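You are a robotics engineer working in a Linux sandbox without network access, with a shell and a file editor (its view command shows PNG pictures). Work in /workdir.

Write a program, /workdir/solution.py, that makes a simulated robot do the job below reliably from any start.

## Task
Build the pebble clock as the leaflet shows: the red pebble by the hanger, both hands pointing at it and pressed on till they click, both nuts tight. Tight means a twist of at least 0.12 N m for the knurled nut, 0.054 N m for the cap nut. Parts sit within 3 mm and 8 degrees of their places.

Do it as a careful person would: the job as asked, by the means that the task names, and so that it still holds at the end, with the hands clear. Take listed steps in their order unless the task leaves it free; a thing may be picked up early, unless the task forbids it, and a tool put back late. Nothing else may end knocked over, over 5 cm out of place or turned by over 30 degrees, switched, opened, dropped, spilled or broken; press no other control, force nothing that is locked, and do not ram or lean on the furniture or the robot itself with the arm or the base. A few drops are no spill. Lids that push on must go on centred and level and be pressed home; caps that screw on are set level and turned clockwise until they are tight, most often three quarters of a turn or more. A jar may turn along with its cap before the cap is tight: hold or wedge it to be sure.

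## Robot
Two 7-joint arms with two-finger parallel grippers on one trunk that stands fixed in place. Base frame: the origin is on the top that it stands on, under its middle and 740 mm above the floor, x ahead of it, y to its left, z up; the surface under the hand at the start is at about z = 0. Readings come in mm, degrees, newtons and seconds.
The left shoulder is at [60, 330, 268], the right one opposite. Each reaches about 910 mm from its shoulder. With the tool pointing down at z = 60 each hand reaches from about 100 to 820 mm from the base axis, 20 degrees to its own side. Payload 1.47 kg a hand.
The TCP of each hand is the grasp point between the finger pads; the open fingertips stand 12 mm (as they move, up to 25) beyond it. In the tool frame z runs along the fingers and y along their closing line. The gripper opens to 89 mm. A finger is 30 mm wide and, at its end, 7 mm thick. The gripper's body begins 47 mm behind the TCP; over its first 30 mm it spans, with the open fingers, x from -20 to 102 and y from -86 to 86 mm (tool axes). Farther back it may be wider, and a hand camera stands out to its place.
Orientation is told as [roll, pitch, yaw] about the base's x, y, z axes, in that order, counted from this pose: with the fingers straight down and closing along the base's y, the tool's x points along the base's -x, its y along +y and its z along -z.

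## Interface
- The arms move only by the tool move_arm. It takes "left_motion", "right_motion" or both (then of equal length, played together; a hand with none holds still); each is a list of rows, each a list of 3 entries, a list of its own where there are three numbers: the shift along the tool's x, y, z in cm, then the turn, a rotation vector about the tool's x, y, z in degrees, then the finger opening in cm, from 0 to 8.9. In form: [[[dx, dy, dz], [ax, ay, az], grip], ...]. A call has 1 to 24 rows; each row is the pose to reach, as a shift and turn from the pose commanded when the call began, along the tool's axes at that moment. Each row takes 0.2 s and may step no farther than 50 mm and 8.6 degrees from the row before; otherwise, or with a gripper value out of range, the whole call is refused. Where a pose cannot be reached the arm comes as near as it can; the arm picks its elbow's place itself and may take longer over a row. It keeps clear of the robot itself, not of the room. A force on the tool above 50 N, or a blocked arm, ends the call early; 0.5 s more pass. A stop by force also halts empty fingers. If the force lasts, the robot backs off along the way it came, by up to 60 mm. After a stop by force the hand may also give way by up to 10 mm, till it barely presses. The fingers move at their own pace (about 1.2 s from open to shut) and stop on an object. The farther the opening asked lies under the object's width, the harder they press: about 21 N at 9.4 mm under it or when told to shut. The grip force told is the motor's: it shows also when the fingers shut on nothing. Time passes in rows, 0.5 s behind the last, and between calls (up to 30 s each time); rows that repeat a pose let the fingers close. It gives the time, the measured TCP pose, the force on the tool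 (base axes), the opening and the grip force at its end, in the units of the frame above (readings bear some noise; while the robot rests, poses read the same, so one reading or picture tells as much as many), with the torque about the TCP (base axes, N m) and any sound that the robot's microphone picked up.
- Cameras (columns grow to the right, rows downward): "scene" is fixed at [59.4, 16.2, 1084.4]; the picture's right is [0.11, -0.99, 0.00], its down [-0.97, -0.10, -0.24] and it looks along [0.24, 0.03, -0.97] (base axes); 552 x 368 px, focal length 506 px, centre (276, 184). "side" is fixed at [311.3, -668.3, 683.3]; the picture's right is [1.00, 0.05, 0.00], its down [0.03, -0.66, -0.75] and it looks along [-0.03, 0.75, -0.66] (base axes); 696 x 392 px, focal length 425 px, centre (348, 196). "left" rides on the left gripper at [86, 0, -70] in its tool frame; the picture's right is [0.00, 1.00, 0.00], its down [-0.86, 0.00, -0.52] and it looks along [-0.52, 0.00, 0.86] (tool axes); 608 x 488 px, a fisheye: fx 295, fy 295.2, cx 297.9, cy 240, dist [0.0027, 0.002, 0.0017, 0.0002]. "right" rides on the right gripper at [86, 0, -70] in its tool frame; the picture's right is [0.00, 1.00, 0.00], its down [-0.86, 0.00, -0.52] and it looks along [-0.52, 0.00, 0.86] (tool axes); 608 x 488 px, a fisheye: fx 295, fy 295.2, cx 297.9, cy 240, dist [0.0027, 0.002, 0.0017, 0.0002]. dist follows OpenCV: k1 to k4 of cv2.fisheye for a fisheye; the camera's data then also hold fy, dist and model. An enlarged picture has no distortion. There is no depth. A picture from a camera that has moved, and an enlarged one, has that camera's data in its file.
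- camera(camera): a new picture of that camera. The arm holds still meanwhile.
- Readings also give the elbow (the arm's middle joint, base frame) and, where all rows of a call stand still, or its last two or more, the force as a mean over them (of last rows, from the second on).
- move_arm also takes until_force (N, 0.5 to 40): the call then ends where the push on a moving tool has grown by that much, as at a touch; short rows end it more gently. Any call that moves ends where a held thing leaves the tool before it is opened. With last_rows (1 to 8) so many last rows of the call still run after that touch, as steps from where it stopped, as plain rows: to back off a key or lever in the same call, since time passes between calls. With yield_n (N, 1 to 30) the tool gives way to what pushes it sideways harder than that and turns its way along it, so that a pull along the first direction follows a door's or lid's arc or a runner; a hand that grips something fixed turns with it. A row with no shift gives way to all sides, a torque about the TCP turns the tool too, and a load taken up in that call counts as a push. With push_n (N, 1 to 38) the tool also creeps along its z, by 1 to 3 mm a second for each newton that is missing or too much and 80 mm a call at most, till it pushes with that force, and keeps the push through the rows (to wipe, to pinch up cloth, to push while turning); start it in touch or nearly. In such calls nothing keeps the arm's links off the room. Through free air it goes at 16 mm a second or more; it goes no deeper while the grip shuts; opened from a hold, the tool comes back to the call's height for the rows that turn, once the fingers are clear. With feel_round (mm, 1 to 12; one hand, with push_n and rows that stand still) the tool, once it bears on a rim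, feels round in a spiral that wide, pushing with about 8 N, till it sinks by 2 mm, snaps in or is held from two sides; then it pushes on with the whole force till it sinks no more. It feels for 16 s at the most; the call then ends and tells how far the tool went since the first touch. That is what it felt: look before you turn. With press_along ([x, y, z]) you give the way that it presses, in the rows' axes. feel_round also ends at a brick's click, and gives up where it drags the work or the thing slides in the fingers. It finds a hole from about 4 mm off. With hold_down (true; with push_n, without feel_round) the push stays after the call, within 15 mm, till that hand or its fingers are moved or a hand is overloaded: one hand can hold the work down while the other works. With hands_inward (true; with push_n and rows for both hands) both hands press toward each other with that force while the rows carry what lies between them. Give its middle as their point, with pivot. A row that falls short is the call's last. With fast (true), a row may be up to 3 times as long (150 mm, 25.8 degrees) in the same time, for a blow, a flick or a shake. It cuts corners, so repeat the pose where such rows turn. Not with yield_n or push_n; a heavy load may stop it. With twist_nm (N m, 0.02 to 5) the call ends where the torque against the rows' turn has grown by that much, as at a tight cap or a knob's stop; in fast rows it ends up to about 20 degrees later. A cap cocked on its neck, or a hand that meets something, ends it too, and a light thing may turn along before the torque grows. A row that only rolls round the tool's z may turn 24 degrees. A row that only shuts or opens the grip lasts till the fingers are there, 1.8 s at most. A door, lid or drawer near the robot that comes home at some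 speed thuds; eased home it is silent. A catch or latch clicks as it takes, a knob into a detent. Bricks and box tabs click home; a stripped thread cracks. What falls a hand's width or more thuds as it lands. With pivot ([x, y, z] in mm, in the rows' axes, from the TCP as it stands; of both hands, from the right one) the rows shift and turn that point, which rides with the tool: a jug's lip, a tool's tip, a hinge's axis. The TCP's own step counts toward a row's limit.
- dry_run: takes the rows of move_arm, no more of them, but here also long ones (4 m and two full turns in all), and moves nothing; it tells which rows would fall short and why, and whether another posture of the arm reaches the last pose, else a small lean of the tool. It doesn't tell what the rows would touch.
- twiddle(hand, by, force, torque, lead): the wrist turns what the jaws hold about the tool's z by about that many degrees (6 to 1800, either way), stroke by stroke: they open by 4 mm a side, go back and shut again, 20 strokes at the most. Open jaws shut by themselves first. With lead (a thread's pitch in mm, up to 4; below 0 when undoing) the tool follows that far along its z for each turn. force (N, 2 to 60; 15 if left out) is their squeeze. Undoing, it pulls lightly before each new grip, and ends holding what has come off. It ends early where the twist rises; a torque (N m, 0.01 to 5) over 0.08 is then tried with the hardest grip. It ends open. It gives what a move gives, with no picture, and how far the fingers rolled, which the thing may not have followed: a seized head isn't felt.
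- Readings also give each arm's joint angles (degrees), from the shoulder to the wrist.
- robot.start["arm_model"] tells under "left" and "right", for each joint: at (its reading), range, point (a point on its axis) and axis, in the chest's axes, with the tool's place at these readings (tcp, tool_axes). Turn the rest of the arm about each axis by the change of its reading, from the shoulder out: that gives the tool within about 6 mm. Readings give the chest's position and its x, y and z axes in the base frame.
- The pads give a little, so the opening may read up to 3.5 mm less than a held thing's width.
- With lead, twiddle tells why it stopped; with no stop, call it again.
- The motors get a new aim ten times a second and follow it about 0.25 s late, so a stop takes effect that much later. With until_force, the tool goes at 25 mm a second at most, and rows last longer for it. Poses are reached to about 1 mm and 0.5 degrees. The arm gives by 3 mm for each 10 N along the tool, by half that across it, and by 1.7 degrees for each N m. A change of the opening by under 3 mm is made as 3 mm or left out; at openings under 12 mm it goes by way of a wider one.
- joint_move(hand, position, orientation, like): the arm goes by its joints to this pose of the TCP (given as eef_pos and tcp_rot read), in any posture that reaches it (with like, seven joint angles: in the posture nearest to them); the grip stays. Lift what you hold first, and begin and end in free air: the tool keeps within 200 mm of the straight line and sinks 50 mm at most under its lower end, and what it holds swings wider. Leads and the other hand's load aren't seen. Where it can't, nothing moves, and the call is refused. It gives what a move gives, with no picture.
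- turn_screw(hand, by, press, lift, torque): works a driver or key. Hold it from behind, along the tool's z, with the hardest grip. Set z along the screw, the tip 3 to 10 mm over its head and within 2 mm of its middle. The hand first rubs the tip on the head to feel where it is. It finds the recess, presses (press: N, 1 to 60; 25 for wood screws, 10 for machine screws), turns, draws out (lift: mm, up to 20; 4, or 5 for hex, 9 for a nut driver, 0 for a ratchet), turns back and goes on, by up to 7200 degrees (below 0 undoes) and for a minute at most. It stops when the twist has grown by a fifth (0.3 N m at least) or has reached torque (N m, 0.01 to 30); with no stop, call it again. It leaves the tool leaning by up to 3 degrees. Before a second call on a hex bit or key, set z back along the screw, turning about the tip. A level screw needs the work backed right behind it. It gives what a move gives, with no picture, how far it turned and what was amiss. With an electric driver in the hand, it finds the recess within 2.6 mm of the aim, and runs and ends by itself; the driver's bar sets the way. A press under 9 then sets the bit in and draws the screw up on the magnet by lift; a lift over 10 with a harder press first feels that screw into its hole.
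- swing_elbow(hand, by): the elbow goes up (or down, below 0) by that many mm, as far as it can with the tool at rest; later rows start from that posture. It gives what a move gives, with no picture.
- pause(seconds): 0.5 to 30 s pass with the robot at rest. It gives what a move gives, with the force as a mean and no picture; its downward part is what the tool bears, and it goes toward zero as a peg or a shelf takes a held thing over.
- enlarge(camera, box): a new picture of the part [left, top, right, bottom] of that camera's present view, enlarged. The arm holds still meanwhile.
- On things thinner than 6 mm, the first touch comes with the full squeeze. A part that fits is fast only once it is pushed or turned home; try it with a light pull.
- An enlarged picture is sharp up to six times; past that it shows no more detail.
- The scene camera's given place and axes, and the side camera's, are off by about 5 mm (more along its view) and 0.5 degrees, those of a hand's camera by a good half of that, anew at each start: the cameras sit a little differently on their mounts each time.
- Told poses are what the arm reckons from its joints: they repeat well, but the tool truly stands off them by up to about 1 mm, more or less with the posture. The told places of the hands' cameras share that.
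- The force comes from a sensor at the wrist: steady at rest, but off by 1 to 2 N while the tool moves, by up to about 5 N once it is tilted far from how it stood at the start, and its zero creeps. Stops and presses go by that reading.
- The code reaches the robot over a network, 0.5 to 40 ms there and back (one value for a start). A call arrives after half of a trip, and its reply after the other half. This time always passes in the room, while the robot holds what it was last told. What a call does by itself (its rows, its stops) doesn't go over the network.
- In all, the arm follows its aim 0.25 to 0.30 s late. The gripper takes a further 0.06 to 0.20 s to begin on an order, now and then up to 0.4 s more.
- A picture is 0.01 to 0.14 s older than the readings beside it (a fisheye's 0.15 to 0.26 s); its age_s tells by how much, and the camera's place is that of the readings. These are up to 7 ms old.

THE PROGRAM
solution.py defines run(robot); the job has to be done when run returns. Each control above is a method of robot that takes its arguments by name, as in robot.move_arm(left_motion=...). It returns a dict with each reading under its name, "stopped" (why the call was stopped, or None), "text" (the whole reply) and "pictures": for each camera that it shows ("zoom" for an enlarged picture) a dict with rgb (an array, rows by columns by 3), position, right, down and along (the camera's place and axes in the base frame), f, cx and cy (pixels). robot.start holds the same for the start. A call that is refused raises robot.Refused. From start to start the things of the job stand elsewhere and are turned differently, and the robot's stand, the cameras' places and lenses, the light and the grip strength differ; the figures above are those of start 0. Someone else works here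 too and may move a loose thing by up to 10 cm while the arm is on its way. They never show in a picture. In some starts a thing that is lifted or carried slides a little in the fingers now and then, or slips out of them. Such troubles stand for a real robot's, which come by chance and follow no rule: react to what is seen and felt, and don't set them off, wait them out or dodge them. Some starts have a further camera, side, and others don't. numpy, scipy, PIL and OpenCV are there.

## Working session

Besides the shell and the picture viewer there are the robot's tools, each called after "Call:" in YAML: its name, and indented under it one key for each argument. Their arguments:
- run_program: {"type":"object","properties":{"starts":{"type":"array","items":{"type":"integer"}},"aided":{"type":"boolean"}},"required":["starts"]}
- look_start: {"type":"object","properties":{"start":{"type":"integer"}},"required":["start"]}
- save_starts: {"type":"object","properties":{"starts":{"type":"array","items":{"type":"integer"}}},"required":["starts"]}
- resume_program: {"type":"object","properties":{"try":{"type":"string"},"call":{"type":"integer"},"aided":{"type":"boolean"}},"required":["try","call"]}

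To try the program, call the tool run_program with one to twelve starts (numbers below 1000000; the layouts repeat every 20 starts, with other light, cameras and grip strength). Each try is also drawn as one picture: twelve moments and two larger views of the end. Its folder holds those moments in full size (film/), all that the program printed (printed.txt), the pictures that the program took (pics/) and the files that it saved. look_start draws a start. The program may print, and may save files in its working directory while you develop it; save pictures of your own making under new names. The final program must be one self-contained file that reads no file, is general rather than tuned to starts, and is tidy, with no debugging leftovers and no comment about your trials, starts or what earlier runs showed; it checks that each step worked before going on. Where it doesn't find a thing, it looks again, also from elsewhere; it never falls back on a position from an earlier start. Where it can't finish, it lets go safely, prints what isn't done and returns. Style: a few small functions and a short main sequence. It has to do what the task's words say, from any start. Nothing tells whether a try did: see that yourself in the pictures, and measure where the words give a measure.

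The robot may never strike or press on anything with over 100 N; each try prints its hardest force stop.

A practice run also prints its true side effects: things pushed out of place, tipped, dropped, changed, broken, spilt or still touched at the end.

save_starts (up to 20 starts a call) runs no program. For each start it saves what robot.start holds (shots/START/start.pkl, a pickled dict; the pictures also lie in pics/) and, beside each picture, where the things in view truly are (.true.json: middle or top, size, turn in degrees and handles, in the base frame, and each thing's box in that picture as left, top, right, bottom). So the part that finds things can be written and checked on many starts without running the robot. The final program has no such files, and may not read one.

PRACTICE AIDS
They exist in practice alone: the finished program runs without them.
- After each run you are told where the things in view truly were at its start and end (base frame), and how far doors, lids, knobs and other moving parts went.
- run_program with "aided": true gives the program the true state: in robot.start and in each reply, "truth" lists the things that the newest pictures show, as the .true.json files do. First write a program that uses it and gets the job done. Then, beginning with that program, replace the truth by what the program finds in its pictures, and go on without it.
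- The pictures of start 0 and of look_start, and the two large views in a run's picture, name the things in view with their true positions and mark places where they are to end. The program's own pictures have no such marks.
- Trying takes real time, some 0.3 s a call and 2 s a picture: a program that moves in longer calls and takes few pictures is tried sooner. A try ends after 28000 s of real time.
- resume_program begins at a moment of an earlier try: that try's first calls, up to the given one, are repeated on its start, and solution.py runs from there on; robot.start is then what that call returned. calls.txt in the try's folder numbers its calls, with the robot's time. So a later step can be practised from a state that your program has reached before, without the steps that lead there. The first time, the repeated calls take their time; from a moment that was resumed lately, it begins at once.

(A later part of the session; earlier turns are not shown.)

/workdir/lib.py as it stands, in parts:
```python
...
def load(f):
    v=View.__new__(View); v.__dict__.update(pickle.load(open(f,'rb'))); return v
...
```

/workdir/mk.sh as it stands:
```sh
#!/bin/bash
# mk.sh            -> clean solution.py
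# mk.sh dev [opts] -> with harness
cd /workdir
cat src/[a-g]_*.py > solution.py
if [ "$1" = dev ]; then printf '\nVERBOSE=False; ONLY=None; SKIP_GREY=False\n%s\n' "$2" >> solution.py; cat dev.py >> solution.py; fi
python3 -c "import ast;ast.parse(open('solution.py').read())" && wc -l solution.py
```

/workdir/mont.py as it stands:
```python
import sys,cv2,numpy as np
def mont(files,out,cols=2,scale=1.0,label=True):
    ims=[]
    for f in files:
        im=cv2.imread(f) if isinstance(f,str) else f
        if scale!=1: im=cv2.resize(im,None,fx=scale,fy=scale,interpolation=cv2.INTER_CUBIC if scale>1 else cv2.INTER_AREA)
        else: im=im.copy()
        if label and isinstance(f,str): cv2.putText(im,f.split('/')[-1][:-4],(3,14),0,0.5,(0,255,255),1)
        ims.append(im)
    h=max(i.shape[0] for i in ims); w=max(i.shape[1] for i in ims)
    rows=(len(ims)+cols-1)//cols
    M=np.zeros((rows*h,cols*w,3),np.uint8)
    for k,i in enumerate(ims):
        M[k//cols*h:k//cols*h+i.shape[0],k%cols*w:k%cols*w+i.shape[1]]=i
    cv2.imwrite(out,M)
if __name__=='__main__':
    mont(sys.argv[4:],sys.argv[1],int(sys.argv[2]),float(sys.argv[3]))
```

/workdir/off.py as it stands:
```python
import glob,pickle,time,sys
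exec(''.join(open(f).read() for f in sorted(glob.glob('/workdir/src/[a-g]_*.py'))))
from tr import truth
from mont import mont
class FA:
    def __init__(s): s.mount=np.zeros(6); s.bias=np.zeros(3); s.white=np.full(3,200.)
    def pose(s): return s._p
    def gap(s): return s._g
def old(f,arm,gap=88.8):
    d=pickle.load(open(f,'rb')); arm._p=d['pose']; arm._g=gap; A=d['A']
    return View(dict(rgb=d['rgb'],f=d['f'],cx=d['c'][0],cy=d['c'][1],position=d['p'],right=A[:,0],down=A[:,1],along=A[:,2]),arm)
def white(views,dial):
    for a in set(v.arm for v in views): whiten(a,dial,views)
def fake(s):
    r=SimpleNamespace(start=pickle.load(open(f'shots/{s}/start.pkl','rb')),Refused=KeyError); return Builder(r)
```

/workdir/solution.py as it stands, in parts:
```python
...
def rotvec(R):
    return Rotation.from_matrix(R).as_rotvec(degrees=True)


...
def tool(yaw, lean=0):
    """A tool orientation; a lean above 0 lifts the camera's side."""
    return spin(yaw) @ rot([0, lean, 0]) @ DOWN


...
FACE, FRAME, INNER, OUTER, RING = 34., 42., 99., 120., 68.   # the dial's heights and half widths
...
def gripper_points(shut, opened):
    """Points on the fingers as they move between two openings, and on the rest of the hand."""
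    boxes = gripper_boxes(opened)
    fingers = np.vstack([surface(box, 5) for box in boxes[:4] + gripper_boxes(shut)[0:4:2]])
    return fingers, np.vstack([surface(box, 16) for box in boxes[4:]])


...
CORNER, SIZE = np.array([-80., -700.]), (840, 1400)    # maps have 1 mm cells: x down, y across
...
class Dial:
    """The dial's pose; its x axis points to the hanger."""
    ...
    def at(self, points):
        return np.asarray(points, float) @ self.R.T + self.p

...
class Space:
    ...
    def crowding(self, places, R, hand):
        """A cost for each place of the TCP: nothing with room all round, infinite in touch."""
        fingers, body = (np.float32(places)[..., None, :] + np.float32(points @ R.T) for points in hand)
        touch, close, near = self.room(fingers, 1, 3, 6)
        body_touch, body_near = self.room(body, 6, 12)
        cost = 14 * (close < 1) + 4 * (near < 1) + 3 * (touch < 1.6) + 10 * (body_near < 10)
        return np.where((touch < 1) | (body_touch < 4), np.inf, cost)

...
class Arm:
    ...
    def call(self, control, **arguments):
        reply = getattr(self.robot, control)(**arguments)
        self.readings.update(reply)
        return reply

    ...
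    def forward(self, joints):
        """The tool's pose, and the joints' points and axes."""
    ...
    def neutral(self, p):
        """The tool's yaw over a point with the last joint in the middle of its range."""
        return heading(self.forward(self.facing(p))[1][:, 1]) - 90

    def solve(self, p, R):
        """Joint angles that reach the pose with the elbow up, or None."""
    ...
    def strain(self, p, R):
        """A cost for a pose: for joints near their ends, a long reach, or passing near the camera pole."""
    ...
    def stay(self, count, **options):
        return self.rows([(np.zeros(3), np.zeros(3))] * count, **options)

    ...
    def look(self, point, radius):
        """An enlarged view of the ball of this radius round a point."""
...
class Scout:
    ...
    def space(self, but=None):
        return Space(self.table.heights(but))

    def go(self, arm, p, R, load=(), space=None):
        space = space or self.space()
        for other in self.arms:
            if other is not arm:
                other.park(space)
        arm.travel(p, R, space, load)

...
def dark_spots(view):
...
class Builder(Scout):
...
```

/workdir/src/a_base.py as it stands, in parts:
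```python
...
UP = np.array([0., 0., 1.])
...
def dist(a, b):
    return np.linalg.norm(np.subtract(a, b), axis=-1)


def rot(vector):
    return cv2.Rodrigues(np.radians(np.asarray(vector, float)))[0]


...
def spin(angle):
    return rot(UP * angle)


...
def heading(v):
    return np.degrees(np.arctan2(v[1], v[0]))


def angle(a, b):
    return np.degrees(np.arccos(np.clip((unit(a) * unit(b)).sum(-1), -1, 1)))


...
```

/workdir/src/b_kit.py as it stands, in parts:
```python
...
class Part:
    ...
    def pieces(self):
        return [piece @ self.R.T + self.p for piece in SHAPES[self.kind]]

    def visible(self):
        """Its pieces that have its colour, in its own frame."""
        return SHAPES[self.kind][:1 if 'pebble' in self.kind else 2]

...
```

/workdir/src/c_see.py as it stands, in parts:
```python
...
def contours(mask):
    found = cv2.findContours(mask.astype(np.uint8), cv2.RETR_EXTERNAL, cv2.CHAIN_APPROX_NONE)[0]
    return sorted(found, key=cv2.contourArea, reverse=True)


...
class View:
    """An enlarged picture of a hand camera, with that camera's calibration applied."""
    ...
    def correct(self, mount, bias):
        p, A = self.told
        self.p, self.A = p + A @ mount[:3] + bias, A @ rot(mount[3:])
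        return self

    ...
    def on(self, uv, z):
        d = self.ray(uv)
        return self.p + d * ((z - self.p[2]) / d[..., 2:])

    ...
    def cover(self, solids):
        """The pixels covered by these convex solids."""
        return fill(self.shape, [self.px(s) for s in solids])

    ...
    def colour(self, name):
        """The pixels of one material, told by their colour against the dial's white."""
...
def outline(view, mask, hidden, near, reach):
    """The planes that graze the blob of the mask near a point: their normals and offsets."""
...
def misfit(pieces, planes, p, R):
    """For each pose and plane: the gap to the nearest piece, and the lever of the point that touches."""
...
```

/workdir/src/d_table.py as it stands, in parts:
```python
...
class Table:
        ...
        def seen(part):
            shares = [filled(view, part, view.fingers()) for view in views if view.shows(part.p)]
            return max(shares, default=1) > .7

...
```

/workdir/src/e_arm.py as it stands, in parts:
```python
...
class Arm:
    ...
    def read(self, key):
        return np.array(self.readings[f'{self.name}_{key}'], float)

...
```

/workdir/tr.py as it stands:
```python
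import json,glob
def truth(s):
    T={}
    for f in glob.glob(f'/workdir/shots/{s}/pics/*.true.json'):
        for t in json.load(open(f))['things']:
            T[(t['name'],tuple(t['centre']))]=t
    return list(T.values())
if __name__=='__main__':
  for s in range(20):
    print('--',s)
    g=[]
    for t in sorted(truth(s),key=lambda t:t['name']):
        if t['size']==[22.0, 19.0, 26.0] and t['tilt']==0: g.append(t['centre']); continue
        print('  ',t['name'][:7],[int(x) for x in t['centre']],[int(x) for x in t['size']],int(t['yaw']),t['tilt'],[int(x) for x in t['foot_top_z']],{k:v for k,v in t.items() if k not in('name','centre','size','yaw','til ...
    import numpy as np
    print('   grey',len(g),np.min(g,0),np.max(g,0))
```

View /workdir/v/a.png

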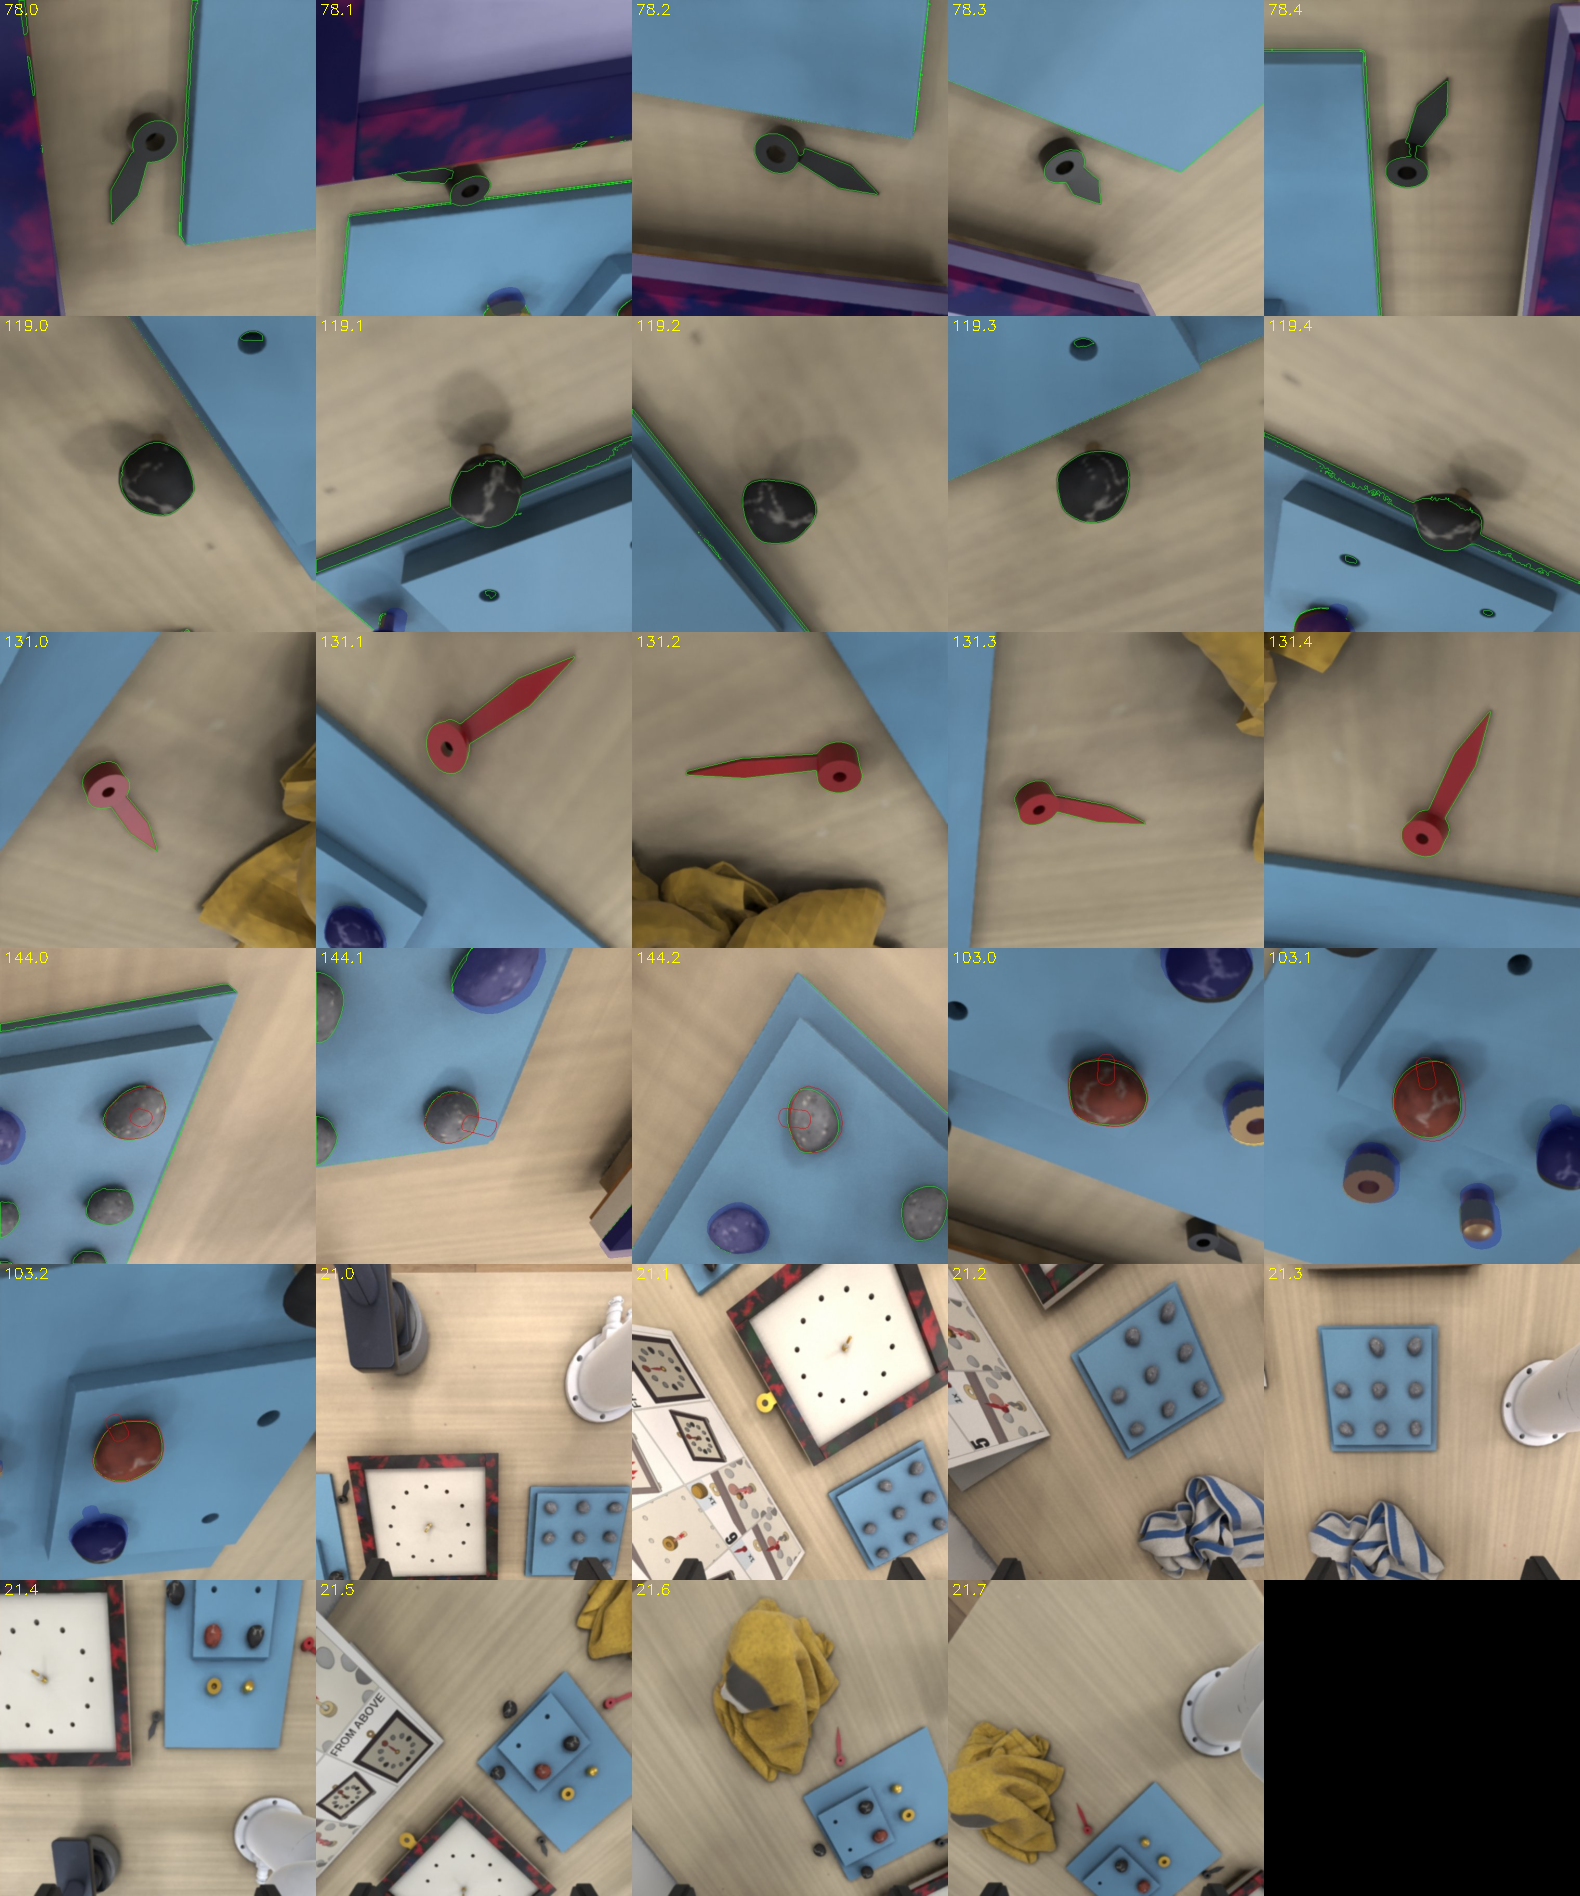

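```bash
cd /workdir && cat >> off.py <<'EOF'
def undump(f):
    D,more=pickle.load(open(f,'rb')); V=[]
    for d in D:
        v=View.__new__(View); a=FA(); a.white=d['white']; v.arm=a; v.rgb=d['rgb'].astype(np.float32)+.5; v.shape=v.rgb.shape[:2]; v.f=d['f']; v.centre=d['c']; v.p=d['p']; v.A=d['A']; v.pose=d['pose']; v.gap=d['gap']; v.hid=d['hid']; v.told=(v.p,v.A); V.append(v)
    return V,more
def draw(v,parts=(),mask=None):
    im=v.rgb[:,:,::-1].astype(np.uint8).copy()
    if mask is not None: cv2.drawContours(im,contours(mask),-1,(0,255,0),1)
    for q in parts:
        for s in q.pieces(): cv2.drawContours(im,contours(v.cover([s])),-1,(0,0,255),1)
    return im
EOF
cat > t5.py <<'EOF'
exec(open('off.py').read())
np.set_printoptions(precision=2,suppress=True,linewidth=200)
for n,kind,p0,yaw in ((131,'minute hand',[341,-368,4.5],157),(144,'grey pebble',[264,254,29],43),(151,'grey pebble',[264,310,29],-155),(166,'grey pebble',[320,366,29],-129),(103,'red pebble',[349,-200,29],-152)):
    V,m=undump(glob.glob(f'runs/020_start12/{n:04d}*.pk')[0])
    PL=[outline(v,v.colour(m['colour']),v.hid,m['near'],14) for v in V]
    best=None
    for y in range(0,360,20):
        R0=spin(y); c=np.array(p0)-(R0[:,0]*23.4 if 'hand' in kind else 0); pieces=Part(kind,c,R0).visible()
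        def res(x):
            R=rot(x[3:6])@R0; out=[]
            for k,(v,pl) in enumerate(zip(V,PL)):
                out.append(misfit(pieces,pl,(c+x[:3]+v.A[:,:2]@x[6+2*k:8+2*k])[None],R[None])[0][0])
            return np.r_[np.concatenate(out),x[6:]*.1]
        r=least_squares(res,np.zeros(6+2*len(V)),loss='soft_l1',f_scale=.3,max_nfev=25,diff_step=None,jac=lambda x:np.array([(res(x+e*.01)-res(x))/.01 for e in np.eye(len(x))]).T)
        if best is None or r.cost<best[0].cost: best=(r,c,R0)
    r,c,R0=best; R=rot(r.x[3:6])@R0
    print(kind,c+r.x[:3],'tilt',angle(R[:,2],UP).round(1),heading(R[:,0]).round(),'score',np.mean(1/(1+(r.fun/.3)**2)).round(2),'mean',np.median(r.fun).round(2),'offs',r.x[6:],[ (int(heading(v.pose[1][:,1])-90),int(angle(v.pose[1][:,2],-UP)),int(dist(v.p,c))) for v in V])
def col(v,u):
    r,g,b=np.log(v.rgb[int(u[1]/.52),int(u[0]/.52)]/v.arm.white+.03); return np.round([r-b,g-(r+b)/2,(r+g+b)/3],2)
V,m=undump('runs/020_start12/0119_loc.pk'); v=V[1]
print('wood',col(v,(100,60)),'shadow',col(v,(158,100)),'under',col(v,(165,143)),col(v,(165,149)),'stone',col(v,(150,175)),'matside',col(v,(80,213)),'rackside',col(v,(200,215)),'mat',col(v,(50,260)),'vein',col(v,(175,165)))
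V,m=undump('runs/020_start12/0078_loc.pk'); v=V[0]
print('wood',col(v,(100,260)),'shadow',col(v,(150,108)),'side',col(v,(135,128)),'top',col(v,(168,145)),'blade',col(v,(125,190)),'matside',col(v,(186,150)))
V,m=undump('runs/020_start12/0144_loc.pk'); v=V[0]
print('wood',col(v,(280,160)),'stone',col(v,(130,160)),col(v,(135,180)),'matside',col(v,(100,63)),'rackside',col(v,(100,103)),'mat',col(v,(50,160)))
EOF
python3 t5.py
```

```text
minute hand [ 350.71 -345.06   -1.5 ] tilt 2.3 -114.0 score 0.6 mean 0.08 offs [ 4.19  5.13  0.79 -0.71 -1.17  5.18  4.05  4.92 -2.66  1.3 ] [(-159, 20, 188), (-229, 19, 205), (-30, 0, 200), (-190, 20, 189), (-260, 0, 210)]
grey pebble [263.45 257.1   26.53] tilt 8.0 42.0 score 0.77 mean 0.01 offs [ 0.08 -0.26  2.    0.22 -2.89  0.58] [(80, 20, 201), (-190, 20, 203), (39, 0, 199)]
grey pebble [265.42 310.22  28.34] tilt 3.7 -156.0 score 0.84 mean 0.0 offs [ 0.54  0.71 -1.75  0.77  0.2   1.37] [(-249, 20, 202), (-120, 20, 202), (70, 0, 198)]
grey pebble [321.96 365.71  29.03] tilt 0.8 -128.0 score 0.82 mean -0.0 offs [ 1.52  0.26 -2.09  0.86  0.09 -1.79] [(49, 0, 199), (-110, 20, 200), (-30, 0, 201)]
red pebble [ 350.76 -200.92   28.17] tilt 0.6 -153.0 score 0.92 mean 0.01 offs [-0.64  2.05 -1.8   0.4   0.89  0.9 ] [(-240, 0, 196), (-149, 0, 198), (-100, 19, 197)]
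wood [ 0.17  0.02 -0.24] shadow [ 0.18  0.03 -0.58] under [ 0.13 -0.01 -2.17] [ 0.12 -0.01 -2.13] stone [-0.07 -0.03 -1.69] matside [-0.01  0.02 -1.38] rackside [-0.45  0.05 -1.43] mat [-0.52  0.04 -0.45] vein [ 0.02 -0.01 -1.07]
wood [ 0.2   0.02 -0.59] shadow [ 0.17  0.02 -0.84] side [ 0.22  0.02 -1.67] top [-0.08 -0.03 -1.2 ] blade [-0.08 -0.01 -1.16] matside [-0.32  0.01 -1.24]
wood [ 0.15  0.01 -0.19] stone [-0.15 -0.02 -0.95] [-0.14 -0.04 -0.51] matside [-0.28  0.04 -0.98] rackside [-0.52  0.05 -0.98] mat [-0.51  0.04 -0.3 ]
```

```bash
cd /workdir && cat > x1.py <<'EOF'

def run(robot):
    import pickle
    b=Builder(robot); rng=np.random.default_rng(1); out=[]
    d=[t for t in robot.start['truth'] if 'dial' in t['name']][0]; yaw=d['yaw']+90
    dial=Dial(*(np.array(d['centre'])-14.5*spin(yaw)[:,0])[:2],yaw); M=dial.at(UP*FACE)
    b.table.dial=dial; W=np.zeros(SIZE,np.float32); W[int(440+80):]=1; b.table.wall_heights=W*np.minimum(25+3.5*W.cumsum(0),285).astype(np.float32)
    sp=b.space()
    for arm in b.arms:
        k=0
        while k<22:
            R=tool(arm.neutral(M)+rng.uniform(-130,130),rng.choice([-20,0,0,25])); o=np.array([rng.uniform(-70,70),rng.uniform(-90,90),rng.uniform(90,200)]); p=M-R@o
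            if sp.crowding(p-20*UP,R,gripper_points(89,89))>0 or arm.strain(p,R)>5: continue
            k+=1; b.go(arm,p,R,space=sp); V=[arm.look(M,95)]; q=[arm.read('joint angles')]
            if k%2: arm.stay(3); V.append(arm.look(M,95)); q.append(arm.read('joint angles'))
            out.append((arm.name,o,q,[dict(told=v.told,f=v.f,c=v.centre,pose=v.pose,spots=dark_spots(v)) for v in V]))
    pickle.dump((out,dial.p,yaw),open('x.pk','wb'))
EOF
./mk.sh; cat x1.py >> solution.py
```

```text
1331 solution.py
```

Call:
run_program:
  starts: [12,9]
  aided: true

```text
start 12: the program ran to its end; ended at 230 s after 150 calls; force stops 0; side effects: none; picture: runs/021_start12/film.png
truly, at the start (base frame, mm): clock dial middle [307.0, 40.0, 33.0], turned -89.0 degrees; pegged pebble middle [349.0, -200.0, 24.0], turned -152.0 degrees; pegged pebble middle [264.0, 366.0, 23.0], turned 85.0 degrees; pegged pebble middle [264.0, 310.0, 23.0], turned -155.0 degrees; pegged pebble middle [349.0, -260.0, 24.0], turned 14.0 degrees; pegged pebble middle [264.0, 254.0, 23.0], turned 43.0 degrees; pegged pebble middle [320.0, 366.0, 23.0], turned -129.0 degrees; pegged pebble middle [398.0, -147.0, 22.0], turned -104.0 degrees; pegged pebble middle [320.0, 310.0, 23.0], turned -136.0 degrees; pegged pebble middle [320.0, 254.0, 23.0], turned 129.0 degrees; pegged pebble middle [454.0, -225.0, 14.0], turned -64.0 degrees; pegged pebble middle [376.0, 366.0, 23.0], turned 177.0 degrees; pegged pebble middle [376.0, 310.0, 23.0], turned -177.0 degrees; knurled nut middle [290.0, -208.0, 18.0], turned 90.0 degrees; hour hand middle [237.0, -116.0, 5.0], turned 69.0 degrees; minute hand middle [341.0, -368.0, 5.0], turned 157.0 degrees
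truly, at the end (base frame, mm): clock dial middle [307.0, 40.0, 33.0], turned -89.0 degrees; pegged pebble middle [349.0, -200.0, 24.0], turned -152.0 degrees; pegged pebble middle [264.0, 366.0, 23.0], turned 85.0 degrees; pegged pebble middle [264.0, 310.0, 23.0], turned -155.0 degrees; pegged pebble middle [349.0, -260.0, 24.0], turned 14.0 degrees; pegged pebble middle [264.0, 254.0, 23.0], turned 43.0 degrees; pegged pebble middle [320.0, 366.0, 23.0], turned -129.0 degrees; pegged pebble middle [398.0, -147.0, 22.0], turned -104.0 degrees; pegged pebble middle [320.0, 310.0, 23.0], turned -136.0 degrees; pegged pebble middle [320.0, 254.0, 23.0], turned 129.0 degrees; pegged pebble middle [454.0, -225.0, 14.0], turned -64.0 degrees; pegged pebble middle [376.0, 366.0, 23.0], turned 177.0 degrees; pegged pebble middle [376.0, 310.0, 23.0], turned -177.0 degrees; knurled nut middle [290.0, -208.0, 18.0], turned 90.0 degrees; hour hand middle [237.0, -116.0, 5.0], turned 69.0 degrees; minute hand middle [341.0, -368.0, 5.0], turned 157.0 degrees

start 9: the program ran to its end; ended at 239 s after 152 calls; force stops 0; side effects: none; picture: runs/021_start9/film.png
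truly, at the start (base frame, mm): clock dial middle [341.0, 37.0, 33.0], turned -91.0 degrees; pegged pebble middle [350.0, -200.0, 24.0], turned -152.0 degrees; pegged pebble middle [264.0, 366.0, 23.0], turned 85.0 degrees; pegged pebble middle [264.0, 310.0, 23.0], turned -155.0 degrees; pegged pebble middle [350.0, -260.0, 24.0], turned 14.0 degrees; pegged pebble middle [264.0, 254.0, 23.0], turned 43.0 degrees; pegged pebble middle [320.0, 366.0, 23.0], turned -129.0 degrees; pegged pebble middle [421.0, -158.0, 22.0], turned 92.0 degrees; pegged pebble middle [320.0, 310.0, 23.0], turned -136.0 degrees; pegged pebble middle [320.0, 254.0, 23.0], turned 129.0 degrees; pegged pebble middle [458.0, -240.0, 14.0], turned 17.0 degrees; pegged pebble middle [376.0, 366.0, 23.0], turned 177.0 degrees; pegged pebble middle [376.0, 310.0, 23.0], turned -177.0 degrees; knurled nut middle [290.0, -208.0, 18.0], turned 90.0 degrees; hour hand middle [241.0, -125.0, 10.0], turned -17.0 degrees; minute hand middle [290.0, -396.0, 5.0], turned -93.0 degrees
truly, at the end (base frame, mm): clock dial middle [341.0, 37.0, 33.0], turned -91.0 degrees; pegged pebble middle [350.0, -200.0, 24.0], turned -152.0 degrees; pegged pebble middle [264.0, 366.0, 23.0], turned 85.0 degrees; pegged pebble middle [264.0, 310.0, 23.0], turned -155.0 degrees; pegged pebble middle [350.0, -260.0, 24.0], turned 14.0 degrees; pegged pebble middle [264.0, 254.0, 23.0], turned 43.0 degrees; pegged pebble middle [320.0, 366.0, 23.0], turned -129.0 degrees; pegged pebble middle [421.0, -158.0, 22.0], turned 92.0 degrees; pegged pebble middle [320.0, 310.0, 23.0], turned -136.0 degrees; pegged pebble middle [320.0, 254.0, 23.0], turned 129.0 degrees; pegged pebble middle [458.0, -240.0, 14.0], turned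 17.0 degrees; pegged pebble middle [376.0, 366.0, 23.0], turned 177.0 degrees; pegged pebble middle [376.0, 310.0, 23.0], turned -177.0 degrees; knurled nut middle [290.0, -208.0, 18.0], turned 90.0 degrees; hour hand middle [241.0, -125.0, 10.0], turned -17.0 degrees; minute hand middle [290.0, -396.0, 5.0], turned -93.0 degrees
```

```bash
cd /workdir && cat > t6.py <<'EOF'
exec(open('off.py').read())
np.set_printoptions(precision=2,suppress=True,linewidth=200)
def mk(d):
    v=View.__new__(View); v.told=d['told']; v.f=d['f']; v.centre=d['c']; v.pose=d['pose']; v.spots=d['spots']; return v
for s in (12,9):
  out,P,yaw=pickle.load(open(f'runs/021_start{s}/x.pk','rb'))
  for name in ('left','right'):
    O=[o for o in out if o[0]==name]; V=[mk(o[3][-1]) for o in O]
    def errors(x,V):
        holes=Dial(*x[6:]).holes(); F=[v.correct(x[:6],0).on(v.spots,holes[0,2]) for v in V]
        return np.array([holes-seen[dist(holes[:,None],seen).argmin(1)] for seen in F])[...,:2]
    def cal(V): return least_squares(lambda x:np.r_[errors(x,V).ravel(),x[:3]*.02],np.r_[np.zeros(6),P[:2],yaw,0],loss='soft_l1',f_scale=.5).x
    x=cal(V); E=np.median(errors(x,V),1); print(s,name,x,'rms',np.sqrt((E**2).mean(0)))
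    for k in range(3): I=np.random.default_rng(k).choice(22,7,replace=False); y=cal([V[i] for i in I]); print('   sub',y,np.sqrt((np.median(errors(y,V),1)**2).mean(0)))
    D=[np.median(errors(x,[mk(o[3][0])]),1)[0]-e for o,e in zip(O,E) if len(o[3])>1]; print('  first-second',np.round(np.linalg.norm(D,axis=1),2))
    if s==12:
      for o,e in zip(O[:12],E): print('     ',o[1].round(),o[2][-1].round(),e)
EOF
python3 t6.py
```

```text
12 left [ -3.75   1.05  -0.11  -0.37  -0.14   0.39 294.09  40.88   0.95  -0.66] rms [0.16 0.27]
   sub [ -3.62   0.84  -0.8   -0.54  -0.16   0.34 294.08  40.89   0.99   0.2 ] [0.2  0.34]
   sub [ -3.67   1.28  -0.73  -0.41  -0.1    0.3  294.13  40.91   1.08  -0.02] [0.25 0.34]
   sub [ -3.97   1.39  -0.76  -0.41  -0.08   0.33 294.13  40.92   1.05   0.06] [0.23 0.33]
  first-second [0.19 0.28 0.44 0.02 0.23 0.14 0.52 0.07 0.09 0.19 0.12]
      [ 35. -40. 143.] [ 56. -25.  -9. 150.  -4.  55. -78.] [-0.    0.18]
      [ 65.  40. 150.] [ 30. -16.  31. 139.  10.  55. 129.] [-0.26  0.04]
      [ 66.   3. 103.] [ 47. -16.  -5. 150.  -2.  46. -66.] [0.12 0.21]
      [ 39.  20. 191.] [ 38.  -1.   3. 116.   8.  83.  20.] [ 0.1  -0.27]
      [ -6. -79. 161.] [  60.  -33.  -14.  151.   -9.   61. -118.] [0.18 0.07]
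      [ 13. -43. 182.] [ 29. -10.  23. 129.   4.  60.  90.] [-0.04 -1.01]
      [ 35. -63. 180.] [ 48. -24.  13. 142.   6.  62.   8.] [-0.18  0.01]
      [ 40. -56. 178.] [ 39. -15.  21. 134.   6.  60.  52.] [-0.07 -0.15]
      [ 50.  65. 186.] [ 41.  -7.   2. 126.   0.  61. -88.] [-0.22 -0.01]
      [-32. -89. 161.] [ 54.  16.  10. 103.  -1.  80.   6.] [0.2  0.05]
      [-31. -51. 160.] [ 47.  -5.   4. 128.   1.  56.  57.] [-0.09  0.14]
      [ 65. -63. 143.] [ 58.   6.  22. 127. -31.  59. 127.] [-0.09  0.28]
12 right [  0.22  -2.07   2.91  -0.19   0.08  -0.06 293.57  40.63   0.72  -1.07] rms [0.4  0.24]
   sub [  0.15  -1.95   2.27  -0.28   0.07  -0.08 293.51  40.6    0.73  -0.18] [0.44 0.35]
   sub [  0.56  -2.83   2.46  -0.43  -0.07   0.13 293.54  40.61   0.51  -0.74] [0.42 0.37]
   sub [ -0.32  -2.5    3.29  -0.25   0.18  -0.03 293.52  40.68   0.71  -1.19] [0.47 0.25]
  first-second [0.32 0.22 0.24 0.04 0.12 1.41 0.08 0.09 0.16 0.03 0.08]
      [-19.  -9. 130.] [ 15.   2.  44. 127.  -2.  52. -56.] [-0.04 -0.09]
      [-30. -33. 124.] [  9.  -6.  30. 139.  29.  53.  63.] [ 0.32 -0.09]
      [ 66.  49. 177.] [ 20.  10.  50. 107. -10.  86.  -5.] [ 0.33 -0.  ]
      [ 58.  34. 145.] [ 17. -15.  34. 139.  10.  55. -82.] [-0.04 -0.02]
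      [ -2. -52. 105.] [-12. -24.  70. 140.  30.  52.  90.] [0.08 0.07]
      [-29.  48. 148.] [ -7.   8.  73. 122.  -9.  56.  11.] [0.13 0.34]
      [ 65. -18. 122.] [-25. -40. 101. 124.  18.  57.  99.] [-0.16  0.42]
      [ 48. -20. 197.] [-16.  -0.  61. 116.  18.  76.  51.] [ 0.5  -0.03]
      [  3. -34. 134.] [ 18. -16.  26. 150.  46.  35. -82.] [-0.22  0.16]
      [-42.  88. 173.] [  27.  -27.   28.  143.   14.   62. -127.] [ 0.1  -0.16]
      [-17. -21. 145.] [  1. -51.  67. 153.  48.  40.  11.] [-0.54  0.19]
      [ -1.  85. 121.] [-59. -52.  93. 111.  54.  75.  84.] [-1.18 -0.29]
9 left [  1.55   1.06  -2.46  -0.13   0.12   0.27 326.34  37.17  -0.58  -0.4 ] rms [0.14 0.12]
   sub [  1.36   0.77  -2.72  -0.21   0.18   0.3  326.4   37.15  -0.59  -0.27] [0.16 0.15]
   sub [  1.43   1.02  -2.49  -0.12   0.14   0.25 326.44  37.14  -0.56  -0.39] [0.17 0.15]
   sub [  1.22   1.58  -3.    -0.07   0.19   0.23 326.35  37.21  -0.51   0.03] [0.2  0.15]
  first-second [0.09 0.04 0.24 0.06 0.16 0.07 0.04 0.1  0.3  0.07 0.07]
9 right [ -1.19  -2.54  -4.47   0.34  -0.05   0.15 325.65  37.93  -0.61  -0.81] rms [0.14 0.11]
   sub [ -1.22  -2.92  -4.62   0.25  -0.03   0.11 325.7   38.    -0.56  -0.68] [0.19 0.13]
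   sub [ -1.34  -2.72  -4.56   0.29  -0.02   0.11 325.59  37.85  -0.56  -0.65] [0.17 0.14]
   sub [ -0.93  -2.68  -4.76   0.29  -0.1    0.12 325.77  37.9   -0.58  -0.43] [0.25 0.14]
  first-second [0.26 0.07 0.07 0.14 0.15 0.24 0.05 0.13 0.12 0.04 0.05]
```

```bash
cd /workdir && cat > x2.py <<'EOF'

def run(robot):
    import pickle,time
    b=Builder(robot); rng=np.random.default_rng(1); out=[]; L,A=b.arms
    b.table.wall_heights*=0; sp=b.space(); f=open('log.txt','w')
    def st(tag,r=None):
        q=A.read('joint angles'); s=A.solve(*A.pose()); print(tag,A.readings['clock'],q.round(),A.read('elbow'),A.forward(q)[2][2:4].round().tolist(),A.forward(s)[2][3].round(),A.pose()[0].round(1),r and r['text'].split('\n')[-1][:200],file=f)
    for p,yaw in (([300,40,120],-30),([300,40,120],-220),([250,-100,120],-30),([400,-300,120],-300)):
        b.go(A,np.array(p,float),tool(yaw),space=sp); st('go')
        t=time.time(); r=A.call('swing_elbow',hand='right',by=150); st('swing %.1f'%(time.time()-t),r)
    b.go(A,np.array([420,-330,200.]),tool(-180),space=sp); A.call('swing_elbow',hand='right',by=150); st('base')
    p0,R0=A.pose(); t0=time.time()
    while len(out)<420 and time.time()-t0<330:
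        rad=rng.uniform(110,330) if rng.random()<.7 else rng.uniform(330,650)
        p=A.shoulder+[rad,0,rng.choice([30,30,80,130,200,300])]; rel=rng.uniform(-165,165); lean=rng.choice([-35,-20,-20,0,0,15,30,50]); R=tool(-180+rel,lean)
        if not np.isfinite(sp.crowding(p+30*UP,R,gripper_points(30,30))): continue
        q=A.solve(p,R)
        if q is None and rng.random()<.7: continue
        rows=[[(((p-p0)*s)@R0/10).tolist(),rotvec(R0.T@tool(-180+rel*s,lean*s)).tolist(),8.9] for s in (.33,.66,1)]
        r=robot.dry_run(right_motion=rows); out.append((p,rel,lean,q,r['text']))
    pickle.dump(out,open('x.pk','wb')); print(len(out),time.time()-t0)
EOF
./mk.sh; cat x2.py >> solution.py
```

```text
1331 solution.py
```

Call:
run_program:
  starts: [12]
  aided: true

```text
start 12: the program ran to its end; ended at 53 s after 435 calls; force stops 0; side effects: none; picture: runs/022_start12/film.png
truly, at the start (base frame, mm): clock dial middle [307.0, 40.0, 33.0], turned -89.0 degrees; pegged pebble middle [349.0, -200.0, 24.0], turned -152.0 degrees; pegged pebble middle [264.0, 366.0, 23.0], turned 85.0 degrees; pegged pebble middle [264.0, 310.0, 23.0], turned -155.0 degrees; pegged pebble middle [349.0, -260.0, 24.0], turned 14.0 degrees; pegged pebble middle [264.0, 254.0, 23.0], turned 43.0 degrees; pegged pebble middle [320.0, 366.0, 23.0], turned -129.0 degrees; pegged pebble middle [398.0, -147.0, 22.0], turned -104.0 degrees; pegged pebble middle [320.0, 310.0, 23.0], turned -136.0 degrees; pegged pebble middle [320.0, 254.0, 23.0], turned 129.0 degrees; pegged pebble middle [454.0, -225.0, 14.0], turned -64.0 degrees; pegged pebble middle [376.0, 366.0, 23.0], turned 177.0 degrees; pegged pebble middle [376.0, 310.0, 23.0], turned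 -177.0 degrees; knurled nut middle [290.0, -208.0, 18.0], turned 90.0 degrees; hour hand middle [237.0, -116.0, 5.0], turned 69.0 degrees; minute hand middle [341.0, -368.0, 5.0], turned 157.0 degrees
truly, at the end (base frame, mm): clock dial middle [307.0, 40.0, 33.0], turned -89.0 degrees; pegged pebble middle [349.0, -200.0, 24.0], turned -152.0 degrees; pegged pebble middle [264.0, 366.0, 23.0], turned 85.0 degrees; pegged pebble middle [264.0, 310.0, 23.0], turned -155.0 degrees; pegged pebble middle [349.0, -260.0, 24.0], turned 14.0 degrees; pegged pebble middle [264.0, 254.0, 23.0], turned 43.0 degrees; pegged pebble middle [320.0, 366.0, 23.0], turned -129.0 degrees; pegged pebble middle [398.0, -147.0, 22.0], turned -104.0 degrees; pegged pebble middle [320.0, 310.0, 23.0], turned -136.0 degrees; pegged pebble middle [320.0, 254.0, 23.0], turned 129.0 degrees; pegged pebble middle [454.0, -225.0, 14.0], turned -64.0 degrees; pegged pebble middle [376.0, 366.0, 23.0], turned 177.0 degrees; pegged pebble middle [376.0, 310.0, 23.0], turned -177.0 degrees; knurled nut middle [290.0, -208.0, 18.0], turned 90.0 degrees; hour hand middle [237.0, -116.0, 5.0], turned 69.0 degrees; minute hand middle [341.0, -368.0, 5.0], turned 157.0 degrees
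420 39.924954652786255
```

```bash
cd /workdir && cut -c1-330 runs/022_start12/log.txt; cat > t7.py <<'EOF'
exec(open('off.py').read())
import re,collections
b=fake(12); A=b.arms[1]
O=pickle.load(open('runs/022_start12/x.pk','rb'))
C=collections.Counter((q is not None,'every row is in reach' in t) for p,rel,lean,q,t in O); print(C)
print([t for *_,t in O if 'every row' not in t][0][:600])
for p,rel,lean,q,t in sorted(O,key=lambda o:o[0][0]):
    R=tool(-180+rel,lean)
    if q is not None and 'every row is in reach' not in t: print(int(p[0]-60),int(p[2]),int(rel),lean,q.round().astype(int).tolist(),round(A.strain(p,R)),re.findall(r'row 3: ([^;)]*)',t)[:1])
EOF
python3 t7.py | cut -c1-600 | head -70
```

```text
go 11.6 [ 21.   4.  36. 132.  -4.  45. -90.] [ 109.  -278.   556.9] [[81.0, -322.0, 560.0], [109.0, -278.0, 557.0]] [  98. -271.  557.] [300.1  39.9 119.9] None
swing 0.7 12.4 [ 21.   4.  36. 132.  -4.  45. -90.] [ 109.  -278.   556.9] [[81.0, -322.0, 560.0], [109.0, -278.0, 557.0]] [  98. -271.  557.] [300.3  40.  120. ] chest axes: [[1.0, 0.0, 0.0], [0.0, 1.0, 0.0], [0.0, 0.0, 1.0]]
go 19.1 [ 30.   4.  27. 132.  -3.  44.  99.] [ 105.  -276.1  556.9] [[77.0, -320.0, 561.0], [105.0, -276.0, 557.0]] [  98. -272.  558.] [299.8  39.9 120.5] None
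swing 0.4 20.0 [ 30.   4.  27. 132.  -3.  44.  99.] [ 105.  -276.1  556.9] [[77.0, -320.0, 561.0], [105.0, -276.0, 557.0]] [  98. -272.  558.] [299.8  39.9 120.5] chest axes: [[1.0, 0.0, 0.0], [0.0, 1.0, 0.0], [0.0, 0.0, 1.0]]
go 26.7 [  46.  -25.    5.  160.    3.   45. -102.] [   4.9 -380.3  556. ] [[-25.0, -417.0, 535.0], [5.0, -380.0, 556.0]] [  13. -387.  557.] [ 250.3 -100.2  120.5] None
swing 0.4 27.5 [  46.  -24.    5.  160.    3.   45. -102.] [   4.9 -380.3  556. ] [[-25.0, -417.0, 535.0], [5.0, -380.0, 556.0]] [  13. -387.  557.] [ 250.3 -100.1  120.3] chest axes: [[1.0, 0.0, 0.0], [0.0, 1.0, 0.0], [0.0, 0.0, 1.0]]
go 36.3 [-19. -16.  24. 152.  10.  44. 117.] [  34.1 -299.   563. ] [[-16.0, -304.0, 550.0], [34.0, -299.0, 563.0]] [  36. -332.  565.] [ 400.5 -300.5  120. ] None
swing 0.3 37.1 [-19. -16.  24. 152.  10.  44. 117.] [  34.1 -299.   563. ] [[-16.0, -304.0, 550.0], [34.0, -299.0, 563.0]] [  36. -332.  565.] [ 400.4 -300.4  120. ] chest axes: [[1.0, 0.0, 0.0], [0.0, 1.0, 0.0], [0.0, 0.0, 1.0]]
base 42.1 [ -3. -19.   3. 141.   1.  58.  -1.] [  11.9 -325.   562.1] [[-37.0, -325.0, 545.0], [12.0, -325.0, 562.0]] [  12. -330.  562.] [ 420.2 -330.4  200.1] None
Counter({(True, True): 396, (False, True): 11, (False, False): 9, (True, False): 4})
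right hand would fall short: row 3 (row 3: the arm would meet the robot's body; short by 11.0 mm and 3.0 degrees; no clear posture reaches the last pose from here; it does with the tool turned by [4.0, 14.0, 4.0] degrees about the base axes)
110 300 -72 -20 [-27, -66, -3, 150, 12, 110, 48] 0 ["the arm would meet the robot's body"]
111 300 72 15 [-26, -79, -4, 154, 12, 107, -96] 0 ["the arm would meet the robot's body"]
111 300 -62 50 [71, -64, 11, 158, -27, 122, 128] 3 ["the arm would meet the robot's body"]
113 300 -90 0 [0, -77, 0, 152, 0, 105, 91] 0 ["the arm would meet the robot's body"]
```

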